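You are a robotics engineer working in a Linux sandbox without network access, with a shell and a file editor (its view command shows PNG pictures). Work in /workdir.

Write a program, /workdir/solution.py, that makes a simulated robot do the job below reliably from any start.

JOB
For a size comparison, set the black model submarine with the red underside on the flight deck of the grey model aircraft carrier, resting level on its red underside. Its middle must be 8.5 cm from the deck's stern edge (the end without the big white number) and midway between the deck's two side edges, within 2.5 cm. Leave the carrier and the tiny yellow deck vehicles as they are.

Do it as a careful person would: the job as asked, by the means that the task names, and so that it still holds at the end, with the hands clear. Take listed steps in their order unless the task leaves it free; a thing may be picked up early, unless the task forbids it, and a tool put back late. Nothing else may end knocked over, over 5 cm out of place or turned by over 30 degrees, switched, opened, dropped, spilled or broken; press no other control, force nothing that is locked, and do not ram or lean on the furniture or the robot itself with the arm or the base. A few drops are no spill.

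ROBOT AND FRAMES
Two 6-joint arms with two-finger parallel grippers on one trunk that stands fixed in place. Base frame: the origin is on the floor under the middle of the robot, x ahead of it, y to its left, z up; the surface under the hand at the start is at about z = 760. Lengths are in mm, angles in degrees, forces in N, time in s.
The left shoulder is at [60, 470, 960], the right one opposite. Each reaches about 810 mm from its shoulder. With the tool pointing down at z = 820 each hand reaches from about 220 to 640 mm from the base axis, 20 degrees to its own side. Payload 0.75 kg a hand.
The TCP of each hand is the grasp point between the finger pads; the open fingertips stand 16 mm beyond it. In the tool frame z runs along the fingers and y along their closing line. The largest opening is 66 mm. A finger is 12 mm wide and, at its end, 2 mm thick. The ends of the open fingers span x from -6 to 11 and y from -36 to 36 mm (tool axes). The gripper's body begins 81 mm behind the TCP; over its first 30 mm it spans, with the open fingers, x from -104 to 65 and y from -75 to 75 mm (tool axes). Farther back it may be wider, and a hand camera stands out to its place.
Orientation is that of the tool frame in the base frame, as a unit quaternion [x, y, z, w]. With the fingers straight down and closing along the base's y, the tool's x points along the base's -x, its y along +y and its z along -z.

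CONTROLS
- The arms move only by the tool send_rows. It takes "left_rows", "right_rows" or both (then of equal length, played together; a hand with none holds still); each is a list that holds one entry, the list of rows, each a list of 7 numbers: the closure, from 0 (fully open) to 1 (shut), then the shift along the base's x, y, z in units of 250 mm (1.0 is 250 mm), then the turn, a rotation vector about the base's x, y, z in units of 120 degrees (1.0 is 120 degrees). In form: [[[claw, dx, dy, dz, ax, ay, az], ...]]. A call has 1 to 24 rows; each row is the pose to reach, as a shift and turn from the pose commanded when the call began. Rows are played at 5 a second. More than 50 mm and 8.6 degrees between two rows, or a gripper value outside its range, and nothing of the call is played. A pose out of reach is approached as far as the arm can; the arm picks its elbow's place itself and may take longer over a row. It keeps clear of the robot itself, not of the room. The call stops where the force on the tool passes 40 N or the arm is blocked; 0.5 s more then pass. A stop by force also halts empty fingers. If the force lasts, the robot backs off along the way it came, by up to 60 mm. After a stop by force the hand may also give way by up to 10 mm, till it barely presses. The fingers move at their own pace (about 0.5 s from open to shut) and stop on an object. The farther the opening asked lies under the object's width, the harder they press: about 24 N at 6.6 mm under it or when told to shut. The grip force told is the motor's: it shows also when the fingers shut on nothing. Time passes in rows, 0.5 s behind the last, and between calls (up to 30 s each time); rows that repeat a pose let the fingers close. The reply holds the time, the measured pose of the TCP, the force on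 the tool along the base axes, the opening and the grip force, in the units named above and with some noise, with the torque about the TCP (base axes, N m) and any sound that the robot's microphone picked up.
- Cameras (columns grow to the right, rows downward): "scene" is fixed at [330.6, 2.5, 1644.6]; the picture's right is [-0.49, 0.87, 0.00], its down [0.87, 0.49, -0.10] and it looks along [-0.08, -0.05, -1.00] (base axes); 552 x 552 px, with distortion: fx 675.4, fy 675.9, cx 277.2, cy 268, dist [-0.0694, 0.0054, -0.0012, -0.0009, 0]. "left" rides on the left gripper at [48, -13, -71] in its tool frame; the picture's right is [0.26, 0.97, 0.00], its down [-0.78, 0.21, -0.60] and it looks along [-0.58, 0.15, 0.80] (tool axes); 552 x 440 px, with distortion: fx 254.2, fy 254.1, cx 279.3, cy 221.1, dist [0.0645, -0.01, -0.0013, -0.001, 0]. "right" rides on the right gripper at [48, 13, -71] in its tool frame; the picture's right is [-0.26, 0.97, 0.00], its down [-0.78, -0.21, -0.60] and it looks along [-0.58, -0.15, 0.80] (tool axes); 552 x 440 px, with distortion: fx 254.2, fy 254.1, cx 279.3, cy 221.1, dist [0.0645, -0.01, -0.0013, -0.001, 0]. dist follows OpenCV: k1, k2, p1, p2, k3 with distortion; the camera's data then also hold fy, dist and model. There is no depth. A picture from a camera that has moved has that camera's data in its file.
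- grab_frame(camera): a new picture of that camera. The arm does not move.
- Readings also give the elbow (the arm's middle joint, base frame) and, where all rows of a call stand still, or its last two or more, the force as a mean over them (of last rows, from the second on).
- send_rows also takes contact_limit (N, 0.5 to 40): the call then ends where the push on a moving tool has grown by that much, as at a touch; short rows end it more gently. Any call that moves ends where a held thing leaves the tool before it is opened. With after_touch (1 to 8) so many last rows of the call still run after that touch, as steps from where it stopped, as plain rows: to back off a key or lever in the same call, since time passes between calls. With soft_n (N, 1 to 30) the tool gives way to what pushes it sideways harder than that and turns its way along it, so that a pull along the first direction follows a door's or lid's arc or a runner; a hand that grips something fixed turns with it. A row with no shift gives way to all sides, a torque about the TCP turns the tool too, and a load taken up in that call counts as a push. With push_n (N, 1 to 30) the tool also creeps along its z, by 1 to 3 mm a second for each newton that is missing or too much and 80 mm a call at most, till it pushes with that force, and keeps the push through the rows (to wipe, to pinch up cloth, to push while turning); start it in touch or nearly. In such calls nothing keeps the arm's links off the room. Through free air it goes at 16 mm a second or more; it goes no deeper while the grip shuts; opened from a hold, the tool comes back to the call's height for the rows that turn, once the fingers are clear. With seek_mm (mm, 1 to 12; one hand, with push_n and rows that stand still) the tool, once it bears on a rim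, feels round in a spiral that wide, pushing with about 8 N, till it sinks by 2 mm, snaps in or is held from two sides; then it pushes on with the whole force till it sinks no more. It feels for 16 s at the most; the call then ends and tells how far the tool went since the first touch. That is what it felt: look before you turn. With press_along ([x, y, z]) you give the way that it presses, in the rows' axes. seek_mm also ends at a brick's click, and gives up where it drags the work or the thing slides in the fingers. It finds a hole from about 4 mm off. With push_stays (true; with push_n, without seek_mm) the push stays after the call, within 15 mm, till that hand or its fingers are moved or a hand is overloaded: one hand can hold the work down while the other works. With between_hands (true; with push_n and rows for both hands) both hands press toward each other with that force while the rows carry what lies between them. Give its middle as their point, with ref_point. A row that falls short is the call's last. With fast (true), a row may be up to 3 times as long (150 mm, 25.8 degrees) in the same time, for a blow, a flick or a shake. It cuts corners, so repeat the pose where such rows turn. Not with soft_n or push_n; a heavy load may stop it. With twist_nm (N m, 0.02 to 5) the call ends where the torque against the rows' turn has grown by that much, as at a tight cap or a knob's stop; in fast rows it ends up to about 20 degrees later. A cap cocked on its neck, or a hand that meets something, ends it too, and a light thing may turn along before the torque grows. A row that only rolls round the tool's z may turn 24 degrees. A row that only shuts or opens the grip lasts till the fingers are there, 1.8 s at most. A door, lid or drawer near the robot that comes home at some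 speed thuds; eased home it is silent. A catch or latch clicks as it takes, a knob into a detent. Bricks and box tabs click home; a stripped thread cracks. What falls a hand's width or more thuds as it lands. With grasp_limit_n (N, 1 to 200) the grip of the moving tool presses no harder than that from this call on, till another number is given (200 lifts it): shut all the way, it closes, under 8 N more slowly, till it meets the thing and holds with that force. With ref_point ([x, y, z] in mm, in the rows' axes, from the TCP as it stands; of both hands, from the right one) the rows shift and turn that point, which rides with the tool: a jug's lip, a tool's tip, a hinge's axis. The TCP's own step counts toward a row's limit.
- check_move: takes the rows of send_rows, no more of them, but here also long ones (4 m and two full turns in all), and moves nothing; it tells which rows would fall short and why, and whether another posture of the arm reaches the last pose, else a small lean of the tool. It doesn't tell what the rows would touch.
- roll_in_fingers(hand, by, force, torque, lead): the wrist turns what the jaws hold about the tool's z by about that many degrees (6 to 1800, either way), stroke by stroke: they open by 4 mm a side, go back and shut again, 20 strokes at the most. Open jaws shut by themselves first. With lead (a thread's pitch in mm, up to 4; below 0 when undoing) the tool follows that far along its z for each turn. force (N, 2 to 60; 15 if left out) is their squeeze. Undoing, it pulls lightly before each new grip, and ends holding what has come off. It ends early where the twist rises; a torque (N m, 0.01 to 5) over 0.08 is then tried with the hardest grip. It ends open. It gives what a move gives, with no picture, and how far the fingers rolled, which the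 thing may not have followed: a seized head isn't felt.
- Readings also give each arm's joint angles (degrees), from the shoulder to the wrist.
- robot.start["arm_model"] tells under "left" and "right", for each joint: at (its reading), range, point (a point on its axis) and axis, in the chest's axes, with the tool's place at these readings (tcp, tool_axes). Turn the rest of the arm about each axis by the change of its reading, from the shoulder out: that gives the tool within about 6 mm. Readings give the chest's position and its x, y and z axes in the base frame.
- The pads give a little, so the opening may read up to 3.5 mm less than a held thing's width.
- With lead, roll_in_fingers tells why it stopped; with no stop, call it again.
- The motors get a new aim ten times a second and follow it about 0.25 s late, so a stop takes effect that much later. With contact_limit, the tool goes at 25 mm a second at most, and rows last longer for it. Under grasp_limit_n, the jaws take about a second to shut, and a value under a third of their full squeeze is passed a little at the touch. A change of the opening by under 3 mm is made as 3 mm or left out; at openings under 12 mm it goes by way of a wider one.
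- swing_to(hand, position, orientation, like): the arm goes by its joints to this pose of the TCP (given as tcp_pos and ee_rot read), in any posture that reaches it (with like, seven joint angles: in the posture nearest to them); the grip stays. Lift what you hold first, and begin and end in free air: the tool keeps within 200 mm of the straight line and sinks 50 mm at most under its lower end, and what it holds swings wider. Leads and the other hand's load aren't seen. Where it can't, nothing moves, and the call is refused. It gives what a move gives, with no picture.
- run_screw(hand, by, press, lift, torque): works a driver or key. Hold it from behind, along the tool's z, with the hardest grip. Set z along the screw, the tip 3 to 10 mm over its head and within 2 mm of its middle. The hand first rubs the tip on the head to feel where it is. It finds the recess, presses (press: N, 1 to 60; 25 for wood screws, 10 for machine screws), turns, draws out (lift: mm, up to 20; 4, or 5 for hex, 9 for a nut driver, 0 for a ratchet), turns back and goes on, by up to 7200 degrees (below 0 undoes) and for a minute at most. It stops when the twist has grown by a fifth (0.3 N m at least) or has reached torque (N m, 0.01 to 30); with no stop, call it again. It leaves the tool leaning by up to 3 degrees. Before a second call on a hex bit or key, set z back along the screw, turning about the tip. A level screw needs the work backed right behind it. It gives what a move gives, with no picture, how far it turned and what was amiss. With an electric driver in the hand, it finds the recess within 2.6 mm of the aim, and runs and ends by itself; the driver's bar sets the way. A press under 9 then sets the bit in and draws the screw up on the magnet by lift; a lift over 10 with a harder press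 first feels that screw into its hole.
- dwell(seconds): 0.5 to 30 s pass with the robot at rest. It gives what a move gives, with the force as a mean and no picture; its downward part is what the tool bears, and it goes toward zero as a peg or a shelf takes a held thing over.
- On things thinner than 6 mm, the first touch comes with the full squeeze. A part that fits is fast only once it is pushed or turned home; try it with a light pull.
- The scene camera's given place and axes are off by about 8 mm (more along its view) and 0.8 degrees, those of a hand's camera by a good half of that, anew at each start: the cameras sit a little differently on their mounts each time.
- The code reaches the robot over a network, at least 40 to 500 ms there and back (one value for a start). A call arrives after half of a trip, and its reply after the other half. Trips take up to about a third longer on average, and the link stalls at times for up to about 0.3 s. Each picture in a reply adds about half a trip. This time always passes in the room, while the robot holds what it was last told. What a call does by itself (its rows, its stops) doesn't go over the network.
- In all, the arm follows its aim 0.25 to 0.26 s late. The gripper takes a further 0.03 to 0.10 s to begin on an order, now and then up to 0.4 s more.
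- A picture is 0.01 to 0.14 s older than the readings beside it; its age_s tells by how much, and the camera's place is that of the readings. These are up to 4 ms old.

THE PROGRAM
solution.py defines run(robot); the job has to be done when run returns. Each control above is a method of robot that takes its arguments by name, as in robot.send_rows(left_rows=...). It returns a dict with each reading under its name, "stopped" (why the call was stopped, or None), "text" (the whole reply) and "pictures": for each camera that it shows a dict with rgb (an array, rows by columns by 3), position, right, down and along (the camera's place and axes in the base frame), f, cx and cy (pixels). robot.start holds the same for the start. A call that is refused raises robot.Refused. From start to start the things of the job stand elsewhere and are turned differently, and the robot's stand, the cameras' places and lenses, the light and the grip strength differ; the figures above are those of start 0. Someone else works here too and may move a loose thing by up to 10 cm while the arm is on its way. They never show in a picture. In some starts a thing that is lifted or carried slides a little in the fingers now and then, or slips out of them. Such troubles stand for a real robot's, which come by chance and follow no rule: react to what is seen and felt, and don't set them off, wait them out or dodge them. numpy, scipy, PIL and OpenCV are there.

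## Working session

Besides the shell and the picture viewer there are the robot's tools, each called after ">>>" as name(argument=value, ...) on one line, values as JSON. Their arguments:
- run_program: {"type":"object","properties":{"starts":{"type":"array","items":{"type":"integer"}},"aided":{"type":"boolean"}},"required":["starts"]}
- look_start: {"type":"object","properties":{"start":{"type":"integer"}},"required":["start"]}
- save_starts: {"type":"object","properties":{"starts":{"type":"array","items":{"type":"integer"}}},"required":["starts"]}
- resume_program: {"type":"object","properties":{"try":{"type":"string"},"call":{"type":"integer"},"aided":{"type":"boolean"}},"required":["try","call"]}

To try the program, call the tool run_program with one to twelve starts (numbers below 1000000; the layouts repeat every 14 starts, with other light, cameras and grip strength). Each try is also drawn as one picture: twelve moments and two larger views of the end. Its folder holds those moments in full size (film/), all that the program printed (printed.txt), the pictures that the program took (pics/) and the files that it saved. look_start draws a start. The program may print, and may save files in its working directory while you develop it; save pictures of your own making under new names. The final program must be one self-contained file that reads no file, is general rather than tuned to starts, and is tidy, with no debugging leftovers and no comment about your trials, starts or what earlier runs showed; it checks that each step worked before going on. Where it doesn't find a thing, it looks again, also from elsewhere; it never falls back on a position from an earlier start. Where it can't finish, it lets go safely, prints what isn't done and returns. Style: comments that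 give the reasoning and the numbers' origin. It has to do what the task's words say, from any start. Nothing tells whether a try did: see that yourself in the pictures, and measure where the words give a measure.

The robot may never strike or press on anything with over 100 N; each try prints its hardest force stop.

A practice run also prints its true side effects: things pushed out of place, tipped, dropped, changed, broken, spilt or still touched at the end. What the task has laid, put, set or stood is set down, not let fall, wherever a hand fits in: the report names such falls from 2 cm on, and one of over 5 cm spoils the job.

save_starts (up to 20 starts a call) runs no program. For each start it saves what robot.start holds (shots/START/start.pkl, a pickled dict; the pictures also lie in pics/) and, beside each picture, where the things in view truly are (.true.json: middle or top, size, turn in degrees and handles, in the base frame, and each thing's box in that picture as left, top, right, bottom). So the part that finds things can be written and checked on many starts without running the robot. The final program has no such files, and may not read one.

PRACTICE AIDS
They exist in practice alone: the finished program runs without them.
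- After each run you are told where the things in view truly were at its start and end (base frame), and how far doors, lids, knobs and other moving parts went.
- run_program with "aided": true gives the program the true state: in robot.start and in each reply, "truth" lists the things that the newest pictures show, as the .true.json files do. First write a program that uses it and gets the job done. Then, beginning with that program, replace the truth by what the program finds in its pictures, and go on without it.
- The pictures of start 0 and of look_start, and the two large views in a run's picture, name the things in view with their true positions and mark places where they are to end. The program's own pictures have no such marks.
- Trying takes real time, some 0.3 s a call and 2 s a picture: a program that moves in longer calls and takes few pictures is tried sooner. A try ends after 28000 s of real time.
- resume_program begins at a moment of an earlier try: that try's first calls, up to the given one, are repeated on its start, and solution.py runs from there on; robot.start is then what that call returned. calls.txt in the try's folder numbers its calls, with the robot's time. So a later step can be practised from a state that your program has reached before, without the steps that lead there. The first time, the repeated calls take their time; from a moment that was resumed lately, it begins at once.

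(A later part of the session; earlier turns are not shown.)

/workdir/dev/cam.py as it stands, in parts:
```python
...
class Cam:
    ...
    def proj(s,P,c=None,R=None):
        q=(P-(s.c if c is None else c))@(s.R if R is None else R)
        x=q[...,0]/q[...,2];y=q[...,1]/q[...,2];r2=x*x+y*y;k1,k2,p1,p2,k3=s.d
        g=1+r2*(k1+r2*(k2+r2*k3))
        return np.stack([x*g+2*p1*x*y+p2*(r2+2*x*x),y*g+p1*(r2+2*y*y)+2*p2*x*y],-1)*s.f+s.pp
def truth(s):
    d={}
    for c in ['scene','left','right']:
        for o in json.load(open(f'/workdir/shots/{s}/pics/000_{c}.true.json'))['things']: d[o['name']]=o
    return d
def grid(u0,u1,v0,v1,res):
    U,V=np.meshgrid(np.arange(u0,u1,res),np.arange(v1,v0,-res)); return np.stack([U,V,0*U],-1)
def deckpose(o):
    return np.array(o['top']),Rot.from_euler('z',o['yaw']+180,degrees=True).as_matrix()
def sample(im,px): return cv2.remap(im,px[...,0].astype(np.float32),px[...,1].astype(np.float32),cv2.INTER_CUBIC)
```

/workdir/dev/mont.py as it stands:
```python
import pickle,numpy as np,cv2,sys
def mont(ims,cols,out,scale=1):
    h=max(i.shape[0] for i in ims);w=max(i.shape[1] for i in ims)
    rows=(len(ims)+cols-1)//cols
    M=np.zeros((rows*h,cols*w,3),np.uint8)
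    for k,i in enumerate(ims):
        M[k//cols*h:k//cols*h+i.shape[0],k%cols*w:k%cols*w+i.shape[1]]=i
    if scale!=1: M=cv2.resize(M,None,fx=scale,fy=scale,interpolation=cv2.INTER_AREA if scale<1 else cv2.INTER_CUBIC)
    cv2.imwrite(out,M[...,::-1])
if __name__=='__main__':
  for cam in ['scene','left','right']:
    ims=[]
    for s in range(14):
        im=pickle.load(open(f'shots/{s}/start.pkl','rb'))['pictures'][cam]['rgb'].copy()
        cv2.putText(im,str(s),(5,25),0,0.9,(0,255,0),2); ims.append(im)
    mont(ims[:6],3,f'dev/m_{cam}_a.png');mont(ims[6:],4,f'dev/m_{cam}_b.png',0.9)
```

View /workdir/dev/t.png

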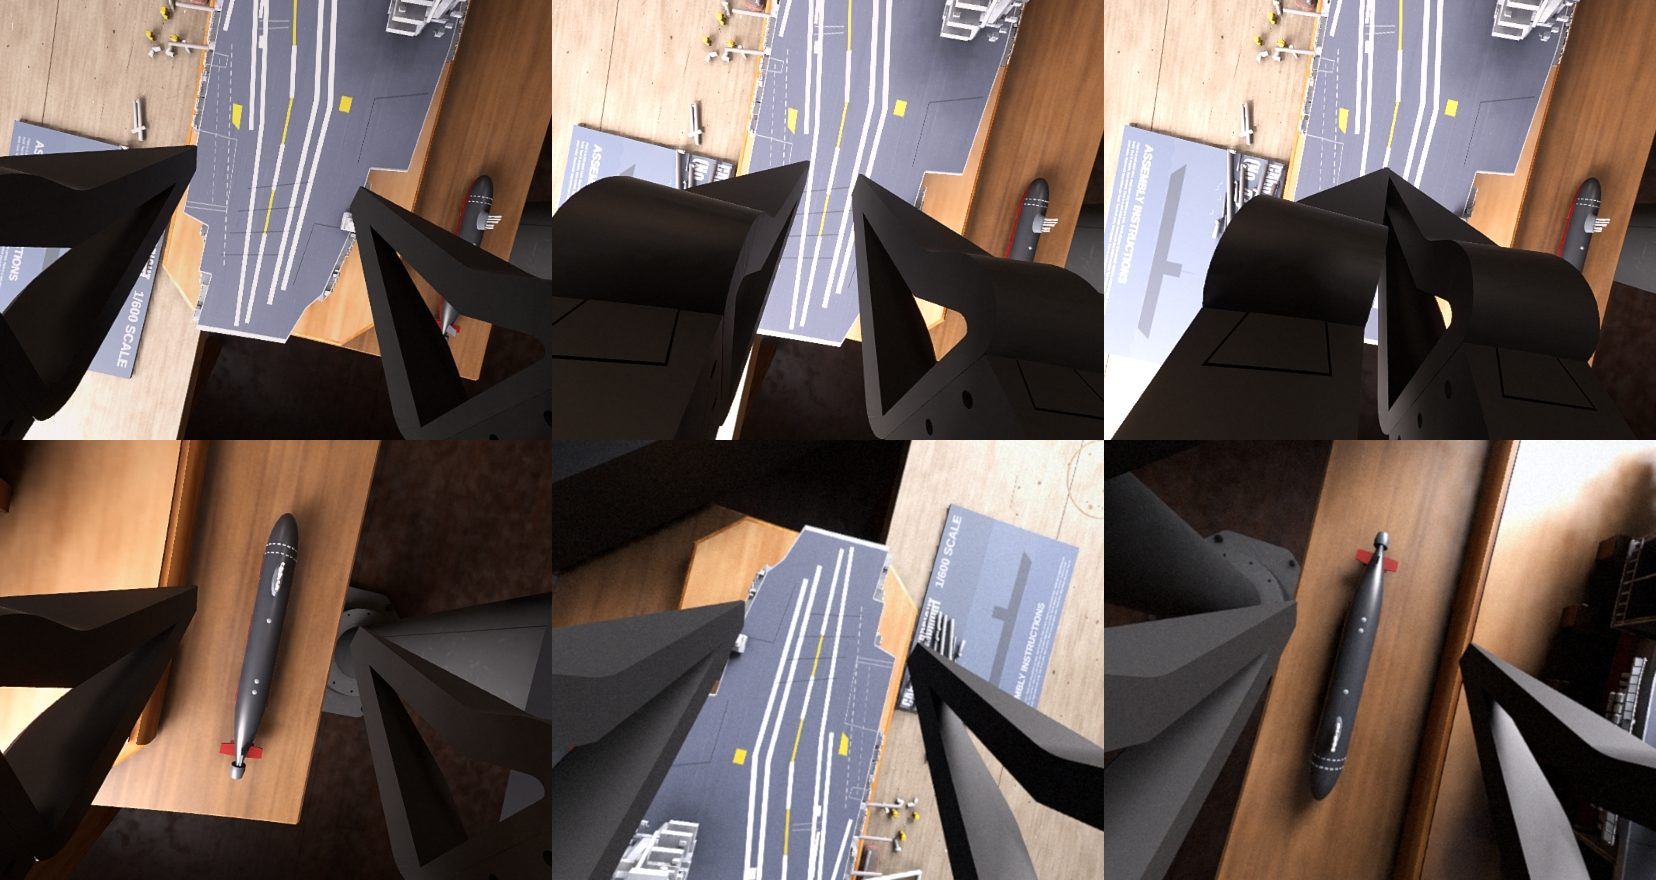

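```bash
cd /workdir; cat > dev/deck0.py <<'E'
import sys;sys.path.insert(0,'/workdir/dev')
from cam import *
def px(*pts): return [((x-330)/3,(330-y)/3-4.0) for x,y in pts]
LINES=[(2.8,px((87,301),(465,270),(1195,168))),(2.6,px((95,319),(520,313),(1203,180))),(3,px((138,353),(525,358),(1215,230))),
 (3,px((172,373),(527,384),(1218,243))),(3,px((449,251),(1195,147))),(3,px((607,173),(800,188))),(4,px((1207,300),(1591,307))),(4,px((1212,440),(1638,407))),
 (3,px((71,230),(80,398))),(6.5,px((514,409),(543,409))),(6,px((452,223),(491,220)))]
OUT=px((67,228),(175,235),(178,213),(265,210),(280,163),(960,163),(1220,135),(1256,258),(1600,300),(1748,330),(1752,425),(1560,462),(1345,462),(1210,570),(438,543),(430,480),(180,450),(135,420),(78,400))
def render(res,box,LINES=LINES):
    u0,u1,v0,v1=box;G=grid(*box,res);P=G[...,:2];T=np.zeros(G.shape[:2],np.float32)
    for w,pts in LINES:
        for a,b in zip(pts[:-1],pts[1:]):
            a=np.array(a);b=np.array(b);L=np.linalg.norm(b-a);t=(b-a)/L
            s=(P-a)@t;d=(P-a)@[-t[1],t[0]]
            T=np.maximum(T,np.clip((w/2-abs(d))/res+.5,0,1)*np.clip(np.minimum(s+.2,L+.2-s)/res+.5,0,1))
    M=np.zeros(T.shape,np.uint8);cv2.fillPoly(M,[np.round([[(u-u0)/res,(v1-v)/res] for u,v in OUT]).astype(np.int32)],1)
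    M[(G[...,0]>92)&(G[...,0]<155)&(G[...,1]<-22)]=0
    return G,T.astype(np.float32),M
def paint(cam,P,res,c=None,R=None):
    q=cam.proj(P,c,R);h,w=cam.rgb.shape[:2]
    ok=(q[...,0]>1)&(q[...,0]<w-2)&(q[...,1]>1)&(q[...,1]<h-2)
    red=cv2.remap(cam.rgb[...,0].astype(np.float32),q[...,0].astype(np.float32),q[...,1].astype(np.float32),cv2.INTER_LINEAR,borderMode=cv2.BORDER_REPLICATE)
    k=int(9/res)|1
    base=cv2.morphologyEx(red,cv2.MORPH_OPEN,np.ones((k,k),np.uint8))
    return np.clip((red-base)/np.minimum(0.7*base+15,np.maximum(255-base,30)),0,1)*ok,base,ok
def blur(a,s): return cv2.GaussianBlur(a.astype(np.float32),(0,0),s)
BOX=(-100,300,-90,70)
G,T,M=render(1.0,BOX)
def search(cam,o,D,span=40):
    Gb=grid(BOX[0]-span,BOX[1]+span,BOX[2]-span,BOX[3]+span,1.0);best=[]
    t=blur(T,1.5)-blur(T,5);t=t*M
    for dy in range(-8,9,2):
        Dk=D@Rot.from_euler('z',dy,degrees=True).as_matrix()
        F,_,ok=paint(cam,Gb@Dk.T+o,1.0)
        r=cv2.matchTemplate(blur(F,1),t,cv2.TM_CCORR);_,mx,_,l=cv2.minMaxLoc(r)
        best.append((mx,o+Dk@[l[0]-span,span-l[1],0],Dk))
    return max(best,key=lambda b:b[0])
def refine(cam,o,D,G=G,T=T,M=M,sig=(8,np.radians(4))):
    # deck pose (o,D) as the camera sees it; 6 dof turning about the camera
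    x=np.zeros(6)
    def pose(x):
        r=Rot.from_rotvec(x[3:]).as_matrix();return cam.c+r@(o-cam.c)+x[:3],r@D
    for s in (3,3,3,2,2,2,1.2,1.2,1.2,1,1,1):
        o1,D1=pose(x);P=G@D1.T+o1
        F,base,ok=paint(cam,P,1.0)
        m=ok&(M>0);lvl=np.percentile(base[m],70);m=cv2.erode((ok&((base>0.55*lvl)|(G[...,0]<-78))).astype(np.uint8),np.ones((5,5),np.uint8))*M
        w=blur(m,s)+1e-3;f=blur(F*m,s)/w;t=blur(T*m,s)/w
        sel=(m>0);gv,gu=np.gradient(t);g=np.stack([gu[sel],-gv[sel]],1)
        ray=(P[sel]-cam.c);n=D1[:,2]
        gw=g@D1[:,:2].T; gw=gw-np.outer((gw*ray).sum(1)/(ray@n),n)
        gain=np.polyfit(t[sel],f[sel],1);r=f[sel]-np.polyval(gain,t[sel])
        J=-gain[0]*np.c_[gw,np.cross(ray,gw)]
        sc=max(1.5*np.sqrt(np.mean(r*r)),0.02);W=1/(1+(r/sc)**2)/sc**2/(12*s*s)
        Pr=np.r_[[1/sig[0]**2]*3,[1/sig[1]**2]*3]
        Hs=(J*W[:,None]).T@J+np.diag(Pr);x=x+np.linalg.solve(Hs,(J*W[:,None]).T@r-Pr*x)
    return *pose(x),np.corrcoef(t[sel],f[sel])[0,1],np.sqrt(np.diag(np.linalg.inv(Hs))),sel.sum()
if __name__=='__main__':
    np.set_printoptions(suppress=True,linewidth=200,precision=1,floatmode='fixed');res=[]
    for s in (3,8,9,10,11):
        o,D=deckpose(truth(s)['aft flight deck'])
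        for e in pickle.load(open(f'runs/004_start{s}/log.pkl','rb')):
            if e['tag'][0] not in 'd' and e['tag'] not in('s220',):continue
            cam=Cam(e['pic']);sc,o1,D1=search(cam,o,D);o2,D2,cc,sd,n=refine(cam,o1,D1,sig=(20,0.1))
            E=D@D2.T;ctrue=o+E@(cam.c-o2);tcp=np.array(e['read']['left_tcp_pos']);ttrue=o+E@(tcp-o2)
            print(s,e['tag'],round(sc),'cc %.2f'%cc,n,'dtcp',ttrue-tcp,'rot',Rot.from_matrix(E).as_rotvec(degrees=True),'sd',sd[:3],np.degrees(sd[3:]))
            res.append((s,e,o2,D2,cc))
    pickle.dump(res,open('dev/deckres.pkl','wb'))
E
time python3 dev/deck0.py
```

```text
3 d0 615 cc 0.89 22532 dtcp [-10.1  -3.5   4.6] rot [ 1.2 -2.5 -0.4] sd [4.0 2.4 0.9] [0.5 1.0 0.1]
3 d1 538 cc 0.91 21255 dtcp [-6.0 -1.9  5.8] rot [ 0.7 -0.8 -0.5] sd [2.9 1.6 0.6] [0.4 0.8 0.1]
3 d2 439 cc 0.93 19185 dtcp [-5.1 -1.8  5.5] rot [ 0.6 -0.5 -0.6] sd [1.7 1.0 0.3] [0.3 0.6 0.0]
3 d3 414 cc 0.95 17915 dtcp [-4.8 -2.0  5.5] rot [ 0.6 -0.2 -0.7] sd [1.2 0.8 0.2] [0.2 0.5 0.0]
3 d4 423 cc 0.95 17977 dtcp [-4.2 -1.8  5.8] rot [ 0.7  0.0 -0.6] sd [1.8 1.0 0.3] [0.3 0.6 0.0]
3 d5 374 cc 0.95 14473 dtcp [-4.3 -0.8  5.3] rot [ 0.2 -0.6 -0.6] sd [1.9 1.9 0.7] [0.5 0.6 0.1]
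3 d6 331 cc 0.95 15870 dtcp [-2.8 -0.8  6.5] rot [ 0.1  0.1 -0.5] sd [2.5 1.7 0.5] [0.5 0.8 0.0]
3 d7 504 cc 0.92 20482 dtcp [-6.6 -1.1  4.8] rot [ 0.4 -0.6 -0.8] sd [1.7 1.5 0.7] [0.4 0.6 0.1]
3 d8 426 cc 0.95 16958 dtcp [-2.1 -0.9  6.1] rot [ 0.4  0.5 -0.5] sd [2.7 1.6 0.4] [0.4 0.8 0.0]
3 s220 261 cc 0.94 9630 dtcp [-3.4  5.1  0.1] rot [-1.1 -1.3 -1.6] sd [1.7 6.3 1.5] [1.1 0.4 0.6]
8 d0 737 cc 0.88 24073 dtcp [-5.0 -1.7  5.8] rot [3.7 1.4 2.3] sd [2.5 3.9 1.0] [0.9 0.6 0.1]
8 d1 685 cc 0.90 22563 dtcp [-3.3  2.4  7.2] rot [2.5 2.0 2.3] sd [1.9 2.9 0.7] [0.8 0.5 0.1]
8 d2 572 cc 0.92 19766 dtcp [-2.5  3.9  7.6] rot [2.1 2.2 2.3] sd [1.3 1.7 0.4] [0.6 0.4 0.1]
8 d3 486 cc 0.88 17496 dtcp [-2.9  4.5  5.9] rot [1.5 1.4 2.3] sd [1.4 1.8 0.5] [0.7 0.5 0.1]
8 d4 561 cc 0.94 19125 dtcp [-2.5  4.0  7.6] rot [1.7 2.4 2.3] sd [1.4 1.8 0.4] [0.6 0.5 0.1]
8 d5 655 cc 0.83 23602 dtcp [-3.8 -1.5  0.7] rot [5.1 0.4 2.8] sd [1.8 3.0 1.2] [0.8 0.5 0.1]
8 d6 694 cc 0.91 19988 dtcp [-3.9  2.1  5.6] rot [2.5 2.1 2.4] sd [1.3 2.4 0.9] [0.6 0.4 0.1]
8 d7 489 cc 0.94 18512 dtcp [-0.5  4.4  9.9] rot [1.3 3.2 1.9] sd [2.1 2.3 0.5] [0.6 0.6 0.1]
8 d8 695 cc 0.91 21171 dtcp [-3.4  5.1  5.1] rot [2.2 1.9 2.6] sd [1.2 2.2 0.8] [0.6 0.4 0.1]
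8 s220 337 cc 0.54 28507 dtcp [-28.7  37.4 -27.9] rot [ 3.2 -6.2 -3.3] sd [4.1 4.2 4.0] [0.9 0.6 0.5]
9 d0 566 cc 0.90 20906 dtcp [-4.9  9.2 -9.7] rot [ 1.1 -0.8 -0.8] sd [3.5 2.3 0.9] [0.5 0.9 0.1]
9 d1 584 cc 0.93 19848 dtcp [-0.7 10.2 -7.7] rot [ 0.9  1.0 -0.9] sd [2.3 1.5 0.6] [0.4 0.7 0.1]
9 d2 512 cc 0.94 17760 dtcp [ 0.1  9.2 -7.2] rot [ 1.0  1.8 -0.9] sd [1.7 1.0 0.3] [0.3 0.7 0.0]
9 d3 475 cc 0.96 15543 dtcp [-0.1  9.0 -7.0] rot [ 0.9  1.7 -0.9] sd [1.2 0.8 0.2] [0.2 0.5 0.0]
9 d4 491 cc 0.95 15915 dtcp [-0.1  9.7 -6.9] rot [ 0.7  1.5 -0.9] sd [1.6 1.1 0.3] [0.3 0.6 0.0]
9 d5 403 cc 0.90 13092 dtcp [ 3.6 15.4 -6.0] rot [-0.9  2.6 -1.1] sd [3.4 0.9 1.5] [0.2 1.2 0.1]
9 d6 449 cc 0.95 14272 dtcp [-3.2 12.0 -6.7] rot [ 0.2  1.3 -0.7] sd [2.9 2.1 0.7] [0.6 1.0 0.1]
9 d7 472 cc 0.93 18454 dtcp [ 1.5  8.3 -8.3] rot [ 0.7  1.8 -1.1] sd [1.5 1.4 0.6] [0.4 0.5 0.1]
9 d8 476 cc 0.96 15775 dtcp [-0.8 11.6 -5.7] rot [ 0.6  1.5 -0.9] sd [2.3 1.6 0.5] [0.4 0.7 0.1]
9 s220 213 cc 0.81 5834 dtcp [  1.7  14.7 -56.0] rot [-2.0 -8.1 -3.4] sd [2.7 9.8 3.2] [2.0 0.9 1.2]
10 d0 632 cc 0.86 24419 dtcp [-5.5 -2.6  1.6] rot [-1.2 -0.3  1.2] sd [4.4 2.4 1.0] [0.5 1.1 0.1]
10 d1 594 cc 0.89 22828 dtcp [ 0.9 -0.9  4.0] rot [-1.6  1.7  1.4] sd [3.1 1.6 0.6] [0.4 0.9 0.1]
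10 d2 526 cc 0.94 20212 dtcp [ 3.4 -0.5  3.8] rot [-1.9  2.5  1.6] sd [1.6 0.9 0.3] [0.3 0.6 0.0]
10 d3 489 cc 0.95 18812 dtcp [ 4.7 -0.6  3.8] rot [-1.9  2.9  1.7] sd [1.1 0.8 0.2] [0.2 0.5 0.0]
10 d4 482 cc 0.95 19156 dtcp [ 4.4 -0.4  3.9] rot [-1.8  3.2  1.6] sd [1.6 1.0 0.3] [0.3 0.6 0.0]
10 d5 478 cc 0.96 15532 dtcp [3.1 0.6 3.8] rot [-2.3  3.3  1.5] sd [1.9 1.7 0.6] [0.4 0.6 0.1]
10 d6 473 cc 0.95 16255 dtcp [2.6 1.6 2.4] rot [-2.2  2.8  1.6] sd [2.5 1.7 0.5] [0.5 0.8 0.1]
10 d7 621 cc 0.91 21495 dtcp [ 4.1 -0.8  3.5] rot [-2.3  1.9  1.6] sd [1.9 1.3 0.7] [0.3 0.6 0.1]
10 d8 492 cc 0.96 17225 dtcp [ 3.4 -0.0  4.2] rot [-1.9  3.3  1.4] sd [2.6 1.5 0.4] [0.4 0.8 0.1]
10 s220 188 cc 0.85 11388 dtcp [ -1.6   9.0 -18.9] rot [ 2.1 -0.5  2.5] sd [3.4 8.6 7.3] [1.3 1.4 0.8]
11 d0 518 cc 0.93 20787 dtcp [-3.7 -6.1 -6.7] rot [ 5.5 -4.2 -3.6] sd [3.0 2.0 0.6] [0.5 0.8 0.1]
11 d1 544 cc 0.94 19664 dtcp [-5.5 -7.1 -6.6] rot [ 5.5 -4.3 -4.1] sd [2.0 1.4 0.4] [0.4 0.6 0.1]
11 d2 492 cc 0.95 18240 dtcp [-7.3 -8.8 -6.7] rot [ 5.7 -4.1 -4.6] sd [1.3 0.8 0.3] [0.2 0.5 0.1]
11 d3 439 cc 0.95 17015 dtcp [-8.4 -9.1 -6.7] rot [ 5.5 -3.7 -4.9] sd [1.1 0.7 0.3] [0.2 0.5 0.1]
11 d4 451 cc 0.96 17080 dtcp [-6.9 -8.0 -6.8] rot [ 5.5 -3.9 -4.7] sd [1.2 0.8 0.3] [0.2 0.5 0.1]
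11 d5 417 cc 0.90 14498 dtcp [ 2.1  3.0 -4.2] rot [ 0.9 -1.1 -5.2] sd [2.4 0.6 1.0] [0.1 0.8 0.1]
11 d6 440 cc 0.96 15374 dtcp [-3.1 -5.3 -5.7] rot [ 5.2 -4.3 -4.2] sd [1.9 1.3 0.3] [0.4 0.6 0.1]
11 d7 527 cc 0.94 19616 dtcp [-11.3 -10.2  -6.3] rot [ 5.2 -4.3 -5.5] sd [1.2 1.4 0.5] [0.4 0.4 0.1]
11 d8 459 cc 0.97 16179 dtcp [-2.6 -5.2 -7.3] rot [ 5.5 -4.0 -3.7] sd [1.7 1.1 0.3] [0.3 0.5 0.1]
11 s220 114 cc 0.29 14130 dtcp [ 27.3 -36.0 -10.3] rot [-1.9 -2.4 -7.9] sd [ 8.5 13.5 10.7] [2.2 2.5 1.3]
real	0m22.909s
user	0m19.915s
sys	0m3.267s
```

```bash
cd /workdir; cat > dev/mk2.py <<'E'
import sys;sys.path.insert(0,'/workdir/dev')
from deck0 import *
res=pickle.load(open('dev/deckres.pkl','rb'))
Gh=grid(-100,310,-90,70,0.25);out=[]
for s,e,o,D,cc in res:
    if cc<0.88 or e['tag'] not in('d0','d1','d2','d4','d7'):continue
    cam=Cam(e['pic']);q=cam.proj(Gh@D.T+o);a=sample(cam.rgb,q).astype(np.float32)
    a[cv2.dilate((a.max(2)<75).astype(np.uint8),np.ones((9,9)))>0]=np.nan;out.append(a)
A=np.nan_to_num(np.nanmedian(out,0)).astype(np.uint8)
for w,pts in LINES: cv2.polylines(A,[np.round([[(u+100)*4,(70-v)*4] for u,v in pts]).astype(np.int32)],False,(255,0,0))
cv2.polylines(A,[np.round([[(u+100)*4,(70-v)*4] for u,v in OUT]).astype(np.int32)],True,(0,255,0))
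cv2.drawMarker(A,(400,280),(0,255,0))
cv2.imwrite('dev/t.png',A[...,::-1])
E
python3 dev/mk2.py 2>/dev/null
```

```text
(no output)
```

View /workdir/dev/t.png

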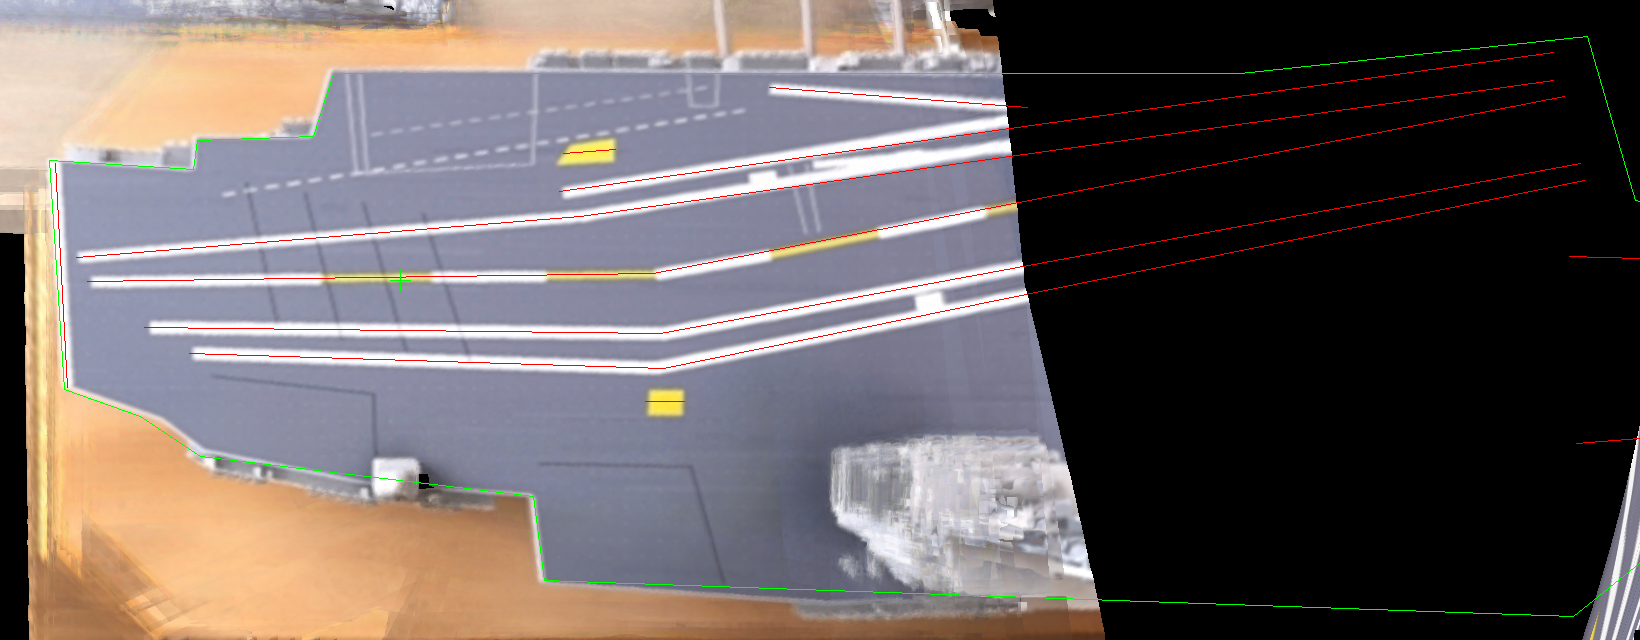

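```bash
cd /workdir; python3 - <<'E'
import sys;sys.path.insert(0,'/workdir/dev')
import pickle,cv2,numpy as np
from mont import mont
ims=[]
for s in (3,8,9,11):
    L=pickle.load(open(f'/workdir/runs/004_start{s}/log.pkl','rb'))
    a=L[4]['pic']['rgb'][125:275,170:390]
    a=(255*(a/255.)**0.7).astype(np.uint8)
    ims.append(cv2.resize(a,None,fx=3.5,fy=3.5,interpolation=cv2.INTER_CUBIC))
mont(ims,2,'/workdir/dev/t.png')
L=pickle.load(open('/workdir/runs/004_start3/log.pkl','rb'))
a=cv2.rotate(L[-1]['pic']['rgb'][55:355,205:315],cv2.ROTATE_90_CLOCKWISE)
L0=pickle.load(open('/workdir/runs/003_start0/log.pkl','rb'))
b=cv2.rotate(L0[4]['pic']['rgb'][0:300,290:400],cv2.ROTATE_90_CLOCKWISE)
mont([a,b],1,'/workdir/dev/t2.png',4)
E
```

```text
(no output)
```

View /workdir/dev/t.png

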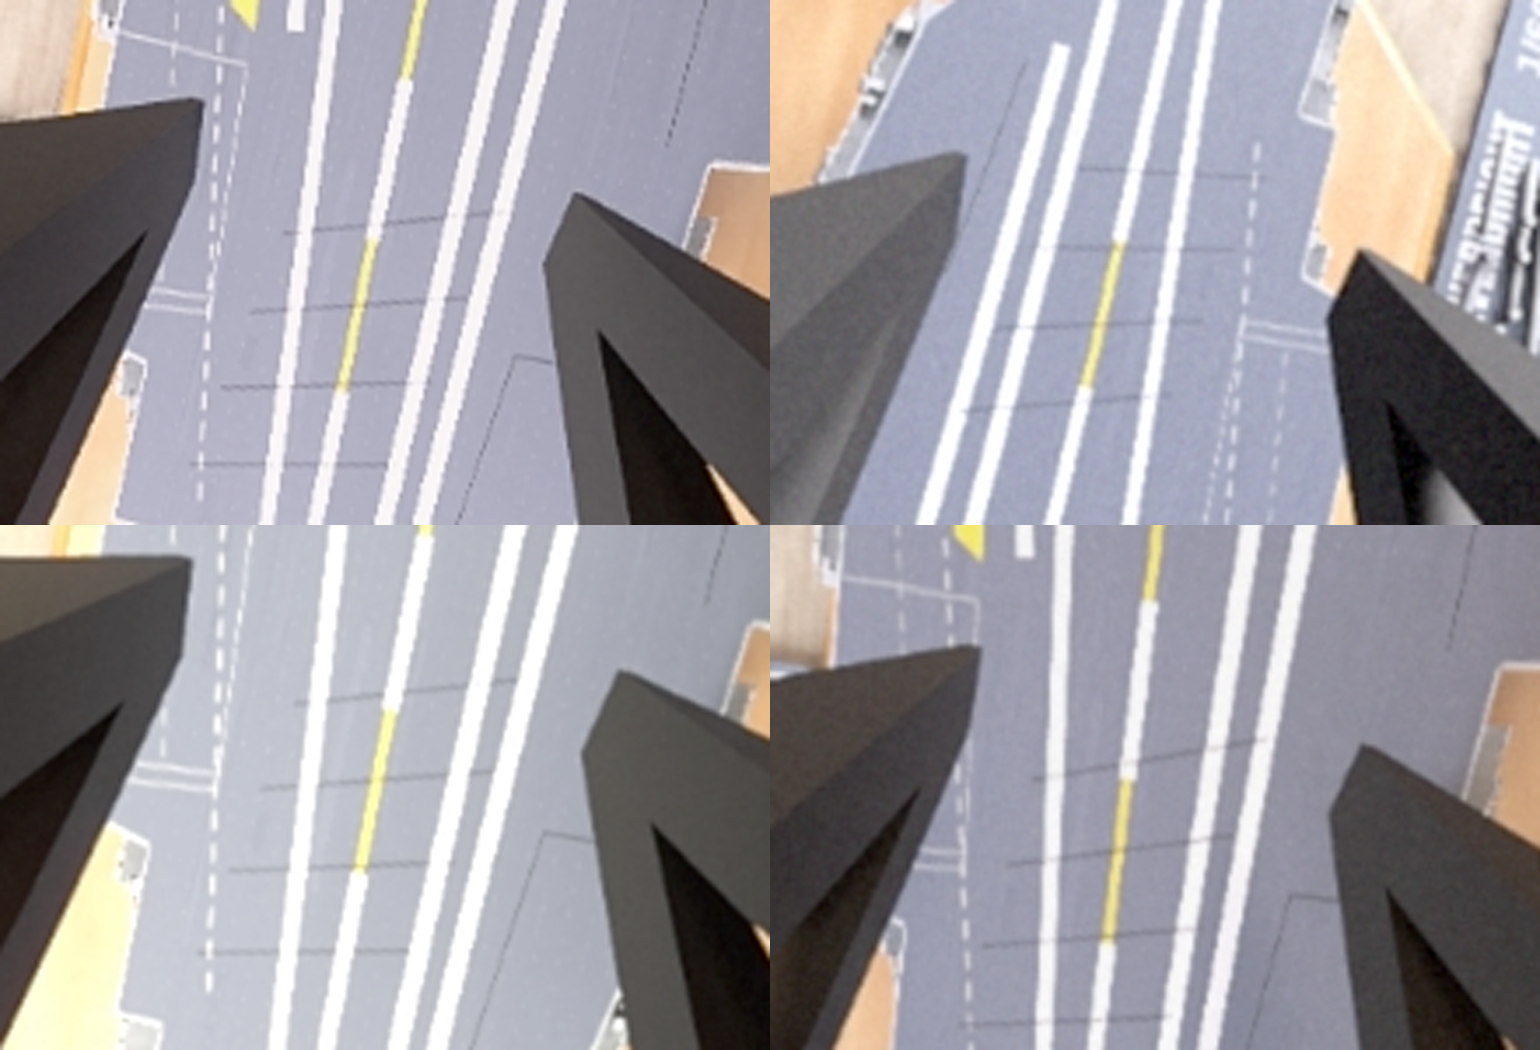

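View /workdir/dev/t2.png

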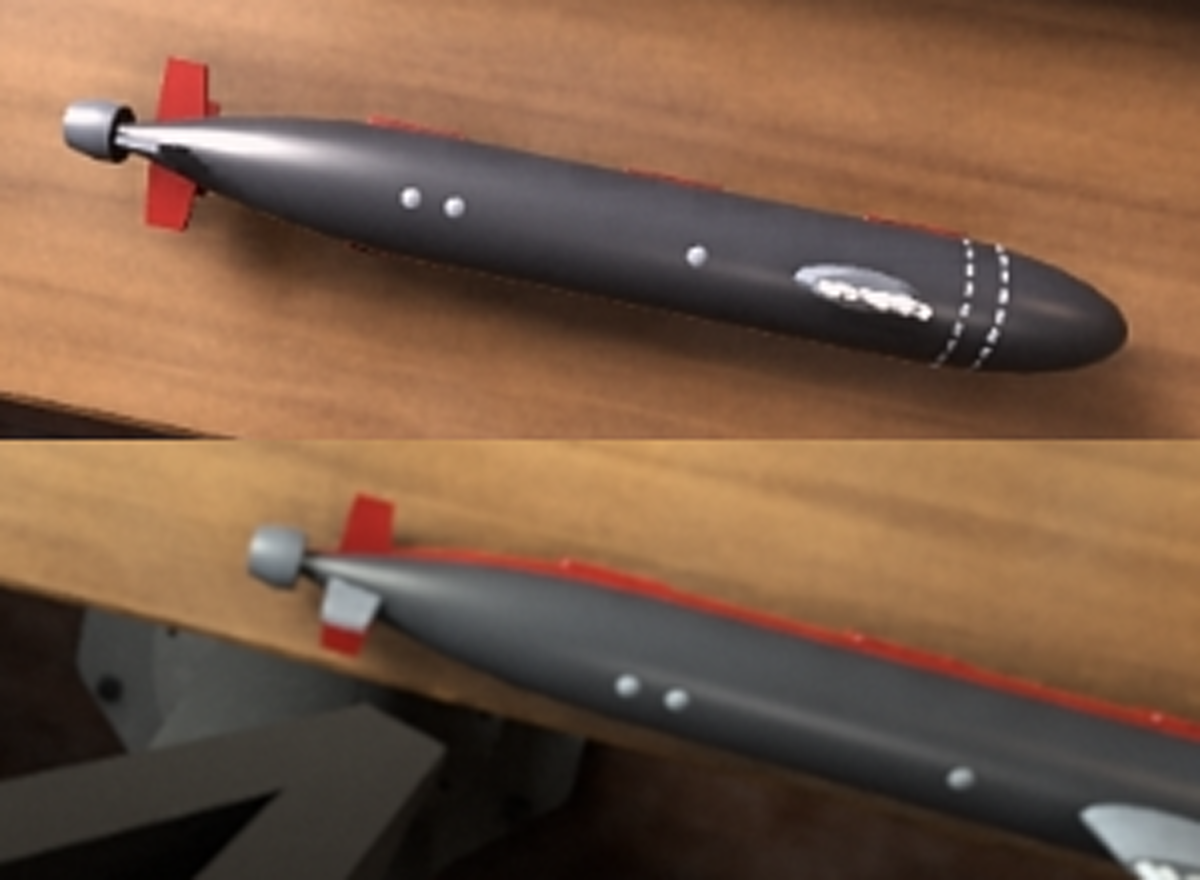

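```bash
cd /workdir; cat > dev/fing.py <<'E'
import sys;sys.path.insert(0,'/workdir/dev')
from cam import *
from scipy.optimize import least_squares
np.set_printoptions(suppress=True,linewidth=200,precision=2)
data={3:((0,0),[(204,101),(195,182),(25,522),(0,125)],[(576,193),(544,264),(581,522),(769,302)]),
8:((770,0),[(967,155),(959,231),(830,522),(770,196)],[(1360,249),(1327,318),(1352,522),(1539,390)]),
9:((0,525),[(192,559),(183,657),(0,1000),(0,562)],[(620,670),(582,753),(631,1049),(769,742)]),
11:((770,525),[(981,647),(968,730),(796,1049),(770,682)],[(1362,744),(1329,813),(1362,1049),(1539,845)])}
obs=[]
for s,(o,l,r) in data.items():
    e=pickle.load(open(f'runs/004_start{s}/log.pkl','rb'))[4];c=Cam(e['pic']);R=Rot.from_quat(e['read']['left_ee_rot']).as_matrix();p=np.array(e['read']['left_tcp_pos'])
    c.c=(c.c-p)@R;c.R=R.T@c.R;print(c.c,c.R.T.ravel())
    obs.append((c,(np.array([l,r])-o+.5)/3.5-.5+[170,125],e['read']['left_grip_width']))
def f(x):
    k,m,dw,xb,zb=x[:5];res=[]
    for i,(c,q,w) in enumerate(obs):
        sh=x[5+3*i:8+3*i];res+=list(sh*0.02)
        for sg,qq in zip((-1,1),q):
            y=sg*(w/2+dw);P=np.array([[6,y,16],[xb,y,zb],[xb-k*25,y,-9],[6,y+2*sg,16],[6+k*25,y+sg*(2+m*25),-9]]);u=c.proj(P,c.c+sh)
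            res+=list(u[0]-qq[0])+list(u[1]-qq[1])
            for a,b,t in((u[1],u[2],qq[2]),(u[3],u[4],qq[3])): d=(b-a)/np.linalg.norm(b-a);res.append(d[0]*(t-a)[1]-d[1]*(t-a)[0])
    return np.r_[res,dw*5]
r=least_squares(f,np.r_[.2,.3,0,-6,16,np.zeros(12)]);print(r.x[:5],r.x[5:].reshape(-1,3),np.abs(r.fun).max(),r.fun.std())
E
python3 dev/fing.py
cat > dev/ba.py <<'E'
import sys;sys.path.insert(0,'/workdir/dev')
from deck0 import *
from scipy.optimize import least_squares
from scipy.sparse import lil_matrix
from scipy.ndimage import map_coordinates
np.set_printoptions(suppress=True,linewidth=200,precision=1,floatmode='fixed')
res=[(Cam(e['pic']),o,D,None) for s,e,o,D,cc in pickle.load(open('dev/deckres.pkl','rb')) if cc>0.88 and e['tag'][0]=='d' and e['tag']!='d5']
G2,T2,M2=render(1.0,(-100,480,-90,70))
for s in range(20):
    cam=Cam(pickle.load(open(f'shots/{s}/start.pkl','rb'))['pictures']['scene']);o,D=deckpose(truth(s)['aft flight deck'])
    _,o1,D1=search(cam,o,D);o2,D2,cc,sd,n=refine(cam,o1,D1,G2,T2,M2,sig=(8,0.014))
    if cc>0.8: res.append((cam,o2,D2,(o,D)))
    print(s,round(cc,2),(o2-o)@D,end=' | ')
print(len(res))
V=[];seg=[]
for w,pts in LINES:
    for i in range(len(pts)-1): seg.append((len(V)+i,len(V)+i+1,w))
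    V+=pts
V0=np.array(V);V=V0.copy();X=np.zeros((len(res),6))
def pose(i,x):
    cam,o,D,_=res[i];r=Rot.from_rotvec(x[3:]/100).as_matrix();return cam.c+r@(o-cam.c)+x[:3],r@D
def back(i,x,rays):
    o,D=pose(i,x);c=(res[i][0].c-o)@D;d=rays@D;return (c+d*(-c[2]/d[:,2])[:,None])[:,:2]
for it in range(2):
    meas=[]
    for i,(cam,_,_,sc) in enumerate(res):
        o,D=pose(i,X[i]);red=cam.rgb[...,0].astype(float);rays=[];ids=[]
        def prof(P):
            q=cam.proj(np.concatenate([P,0*P[...,:1]],-1)@D.T+o);return map_coordinates(red,[q[...,1],q[...,0]],order=1,cval=0)
        for k,(a,b,w) in enumerate(seg):
            L=np.linalg.norm(V[b]-V[a]);t=(V[b]-V[a])/L;n=np.array([-t[1],t[0]]);h=w/2+1.8;d=np.linspace(-h,h,41)
            c=V[a]+np.arange(2.5,L-2,6 if L>20 else 2)[:,None]*t
            for cc_,p in zip(c,prof(c[:,None]+d[:,None]*n)):
                lo=max(p[0],p[-1]);hi=p.max()
                if hi-lo<35 or (abs(p[0]-p[-1])>0.2*(hi-lo)) or lo<70:continue
                ww=np.clip(p-(lo+hi)/2,0,None);ww=np.minimum(ww,ww.max()*.5);pt=cc_+n*(ww@d)/ww.sum()
                rays.append(D@np.r_[pt,0]+o-cam.c);ids.append((a,b))
        # line ends
        ends=[];vi=0
        for w,pts in LINES:
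            for a,b in((vi,vi+1),(vi+len(pts)-1,vi+len(pts)-2)):
                t=(V[a]-V[b])/np.linalg.norm(V[a]-V[b]);d=np.linspace(-3,3,61);p=prof(V[a]+d[:,None]*t)
                if p[0]-p[-1]>45 and p[-1]>70 and vi!=19 and sc is None:
                    j=np.argmax(p<(p[0]+p[-1])/2);ends.append((a,t,D@np.r_[V[a]+d[j]*t,0]+o-cam.c))
            vi+=len(pts)
        meas.append((np.array(rays),np.array(ids),ends))
    nv=V.size
    def parts(x):
        Vv=x[:nv].reshape(-1,2);out=[]
        for i,(rays,ids,ends) in enumerate(meas):
            xi=x[nv+6*i:nv+6*i+6];p=back(i,xi,rays);a=Vv[ids[:,0]];t=Vv[ids[:,1]]-a;t/=np.linalg.norm(t,axis=1)[:,None]
            r=[((p-a)[:,0]*t[:,1]-(p-a)[:,1]*t[:,0])/0.15]
            if ends: r.append(((back(i,xi,np.array([e[2] for e in ends]))-Vv[[e[0] for e in ends]])*np.array([e[1] for e in ends])).sum(1)/0.2)
            if res[i][3] is not None:
                o,D=pose(i,xi);ot,Dt=res[i][3];E=Dt@D.T;c=res[i][0].c
                r.append(np.r_[(ot+E@(c-o)-c)/[6,6,10],Rot.from_matrix(E).as_rotvec(degrees=True)/0.6])
            out.append(np.concatenate(r))
        return out+[(x[:nv]-V0.ravel())/5]
    x0=np.r_[V.ravel(),X.ravel()];ps=parts(x0);S=lil_matrix((sum(map(len,ps)),len(x0)),dtype=int);k=0
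    for i,p in enumerate(ps):
        S[k:k+len(p),:nv]=1
        if i<len(res):S[k:k+len(p),nv+6*i:nv+6*i+6]=1
        k+=len(p)
    from scipy.optimize._numdiff import approx_derivative
    x=x0;fun=lambda x:np.concatenate(parts(x))
    for _ in range(6):
        r=fun(x);J=approx_derivative(fun,x,method='2-point',abs_step=1e-4,sparsity=S.tocsr()).toarray();W=1/(1+(r/2)**2)
        x=x-np.linalg.solve((J.T*W)@J+1e-6*np.eye(len(x)),(J.T*W)@r)
    V=x[:nv].reshape(-1,2);X=x[nv:].reshape(-1,6);print('rms',np.median(abs(fun(x)))*1.48*.15)
vi=0
for w,pts in LINES: print((w,[tuple(map(float,p)) for p in V[vi:vi+len(pts)].round(1)]),(V-V0)[vi:vi+len(pts)].ravel());vi+=len(pts)
E
time python3 dev/ba.py
```

```text
[ 46.96 -12.41 -71.02] [ 0.26  0.97  0.   -0.78  0.21 -0.6  -0.58  0.15  0.8 ]
[ 48.18 -13.94 -70.05] [ 0.26  0.97  0.   -0.78  0.21 -0.6  -0.58  0.15  0.8 ]
[ 48.97 -12.04 -70.02] [ 0.26  0.97 -0.   -0.78  0.2  -0.6  -0.58  0.15  0.8 ]
[ 47.83 -11.9  -70.55] [ 0.26  0.97 -0.   -0.78  0.2  -0.6  -0.58  0.15  0.8 ]
[ 0.08  0.58 -0.02 -4.33 17.43] [[ -1.89   1.55  -2.5 ]
 [  0.44   1.65   3.24]
 [-13.01   1.85   3.91]
 [ -2.78   0.1    2.34]] 9.668816211208345 2.7887934231713265
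0 0.76 [-16.0   0.4  11.5] | 1 0.75 [-5.8 -1.0 -4.6] | 2 0.8 [ 0.8 -4.1 15.7] | 3 0.77 [ 2.7 26.6 14.5] | 4 0.78 [ 3.3  9.5 10.0] | 5 0.78 [-6.7 13.6 17.5] | 6 0.79 [-6.0 -0.3  4.9] | 7 0.77 [-4.1 10.9 -7.1] | 8 0.74 [5.6 5.8 7.7] | 9 0.82 [-1.8 13.4  5.5] | 10 0.89 [11.4 -4.6 -4.0] | 11 0.78 [-5.4  0.7  2.1] | 12 0.77 [16.0  3.8  9.5] | 13 0.74 [-12.1  13.0  11.5] | 14 0.77 [ 9.5 -6.7 -5.2] | 15 0.74 [-0.2 10.1  4.5] | 16 0.74 [-1.7 -7.9  7.8] | 17 0.77 [-9.4  5.6  5.1] | 18 0.73 [-16.5  -0.9   8.9] | 19 0.73 [-0.6  6.2 13.6] | 40
rms 0.008299893005691044Traceback (most recent call last):
  File "/workdir/dev/ba.py", line 59, in <module>
    x0=np.r_[V.ravel(),X.ravel()];ps=parts(x0);S=lil_matrix((sum(map(len,ps)),len(x0)),dtype=int);k=0
                                     ~~~~~^^^^
  File "/workdir/dev/ba.py", line 51, in parts
    xi=x[nv+6*i:nv+6*i+6];p=back(i,xi,rays);a=Vv[ids[:,0]];t=Vv[ids[:,1]]-a;t/=np.linalg.norm(t,axis=1)[:,None]
                            ~~~~^^^^^^^^^^^
  File "/workdir/dev/ba.py", line 23, in back
    o,D=pose(i,x);c=(res[i][0].c-o)@D;d=rays@D;return (c+d*(-c[2]/d[:,2])[:,None])[:,:2]
                                        ~~~~^~
ValueError: matmul: Input operand 1 has a mismatch in its core dimension 0, with gufunc signature (n?,k),(k,m?)->(n?,m?) (size 3 is different from 0)

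real	0m14.261s
user	0m13.995s
sys	0m1.244s
```

```bash
cd /workdir; sed -i 's/k,m,dw,xb,zb=x\[:5\]/k,m,dw,xb,zb=x[:5];k2=x[-1]/; s/\[6+k\*25,y+sg/[6+k2*25,y+sg/; s/np.zeros(12)\]);print(r.x\[:5\],r.x\[5:\]/np.zeros(12),.3]);print(r.x[:5],r.x[-1],r.x[5:-1]/; s/;print(c.c,c.R.T.ravel())//' dev/fing.py; python3 dev/fing.py
python3 - <<'E'
import sys;sys.path.insert(0,'/workdir/dev')
from cam import *
np.set_printoptions(suppress=True,linewidth=200,precision=1)
for s in (0,3,8,9,11):
    st=pickle.load(open(f'shots/{s}/start.pkl','rb'))
    for h in('left','right'):
        c=Cam(st['pictures'][h]);R=Rot.from_quat(st[h+'_ee_rot']).as_matrix();print((c.c-st[h+'_tcp_pos'])@R,end='')
    print()
for e in pickle.load(open(f'runs/004_start9/log.pkl','rb'))[1:9]:
    c=Cam(e['pic']);R=Rot.from_quat(e['read']['left_ee_rot']).as_matrix();print((c.c-e['read']['left_tcp_pos'])@R,end='')
E
python3 - <<'E'
import re
s=open('/workdir/dev/ba.py').read()
s=s.replace("if cc>0.8: res","if cc>0.7: res").replace("    print(s,round(cc,2),(o2-o)@D,end=' | ')\n","")
s=s.replace("out.append(np.concatenate(r))","k=np.linalg.norm(res[i][1]-res[i][0].c)/np.linalg.norm(pose(i,xi)[0]-res[i][0].c)*(1 if res[i][3] is None else .5);r[0]=r[0]*k\n            if ends: r[1]=r[1]*k\n            out.append(np.concatenate(r))")
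open('/workdir/dev/ba.py','w').write(s)
E
time python3 dev/ba.py
```

```text
[ 0.06  0.32 -0.02 -4.26 17.28] 0.20687151356924866 [[ -1.49   1.59  -3.12]
 [  0.48   1.77   3.  ]
 [-12.47   1.84   3.29]
 [ -2.53   0.16   1.87]] 9.07716549472083 2.729605856949247
[ 47.3 -12.4 -70.5][ 48.   12.4 -70.6]
[ 48.3 -12.1 -70.4][ 47.9  12.7 -70.2]
[ 49.1 -13.  -70.6][ 48.1  13.  -70.4]
[ 49.6 -13.  -70.1][ 48.2  13.1 -70.4]
[ 48.8 -12.9 -70.5][ 47.9  13.  -70.7]
[ 48.5 -12.2 -70.3][ 49.1 -12.1 -69.8][ 48.9 -12.5 -70. ][ 49. -12. -70.][ 49. -12. -70.][ 48.9 -12.4 -69.9][ 48.5 -12.2 -69.8][ 48.7 -12.5 -70.1]58
rms 0.06928853186941011
rms 0.06773594040647875
(2.8, [(-82.2, 5.3), (44.2, 15.9), (287.6, 56.7)]) [-1.2 -0.3 -0.8 -0.1 -0.8  6.7]
(2.6, [(-78.9, -0.8), (66.1, 1.5), (291.0, 46.1)]) [-0.6 -0.5  2.7 -0.2 -0.0  0.1]
(3, [(-64.1, -12.2), (64.6, -13.5), (293.8, 29.1)]) [-0.1 -0.5 -0.4 -0.1 -1.2 -0.2]
(3, [(-53.3, -18.7), (62.9, -22.0), (294.9, 23.4)]) [-0.6 -0.3 -2.7 -0.0 -1.1 -1.6]
(3, [(39.4, 21.7), (287.6, 62.4)]) [-0.2 -0.6 -0.7  5.4]
(3, [(90.9, 47.8), (156.7, 43.1)]) [-1.4 -0.5 -0.0 -0.2]
(4, [(292.3, 5.4), (420.3, 3.4)]) [-0.0 -0.6 -0.0 -0.2]
(4, [(294.0, -41.0), (436.0, -29.8)]) [ 0.0 -0.4  0.0 -0.1]
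(3, [(-88.1, 30.1), (-85.1, -27.3)]) [-1.8  0.7 -1.8 -0.6]
(6.5, [(61.2, -30.7), (69.9, -30.7)]) [-0.2 -0.4 -1.1 -0.4]
(6, [(39.3, 31.1), (52.3, 32.5)]) [-1.3 -0.6 -1.4 -0.1]
real	0m21.116s
user	0m21.719s
sys	0m1.594s
```

```bash
cd /workdir; python3 - <<'E'
import re
s=open('/workdir/dev/fing.py').read()
s=s.replace("k2=x[-1]","k2=x[-1];sl=x[-2]").replace("[xb-k*25,y,-9]","[xb-k*25,y+sg*sl*25,-9]").replace("np.zeros(12),.3]","np.zeros(12),0,.3]").replace("r.x[-1],r.x[5:-1]","r.x[-2:],r.x[5:-2]")
s+="\nprint(r.fun[:-1].reshape(4,-1))\n"
open('/workdir/dev/fing.py','w').write(s)
import numpy as np,cv2
T=np.load('/workdir/dev/T_scene.npy');T=cv2.resize(T,None,fx=1.5,fy=1.5,interpolation=cv2.INTER_CUBIC)
for pts in [[(-82.2, 5.3), (44.2, 15.9), (287.6, 56.7)],[(-78.9, -0.8), (66.1, 1.5), (291.0, 46.1)],[(-64.1, -12.2), (64.6, -13.5), (293.8, 29.1)],[(-53.3, -18.7), (62.9, -22.0), (294.9, 23.4)],[(39.4, 21.7), (287.6, 62.4)]]:
    cv2.polylines(T,[np.round([[u*3+330,330-(v+4.3)*3] for u,v in pts]).astype(np.int32)],False,(255,0,0))
cv2.imwrite('/workdir/dev/t.png',T[100:420,400:1320,::-1])
E
python3 dev/fing.py
```

```text
[ 0.53  0.54 -0.   -3.98 16.44] [0.2  0.13] [[ -0.32   0.05  -5.86]
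 [  1.92   0.44   0.48]
 [-12.43   0.55   2.42]
 [ -1.27  -1.4   -0.9 ]] 4.3661806469602915 0.942779115217979
[[-0.01  0.   -0.12  0.5  -0.33 -0.15 -0.64 -0.6   0.4   0.51 -0.17  0.49 -0.58  0.21 -1.5 ]
 [ 0.04  0.01  0.01  1.27  1.05  0.24  1.85 -2.35  1.4  -1.08  0.4  -1.27  0.21 -0.38  4.37]
 [-0.25  0.01  0.05  0.29 -0.17 -0.55 -0.44  0.11  0.3   0.49 -0.19  0.03 -0.26 -0.11 -0.56]
 [-0.03 -0.03 -0.02 -1.44 -0.02 -1.1  -0.35  2.59 -0.64  0.27 -0.8  -0.08 -0.25  0.38 -0.97]]
```

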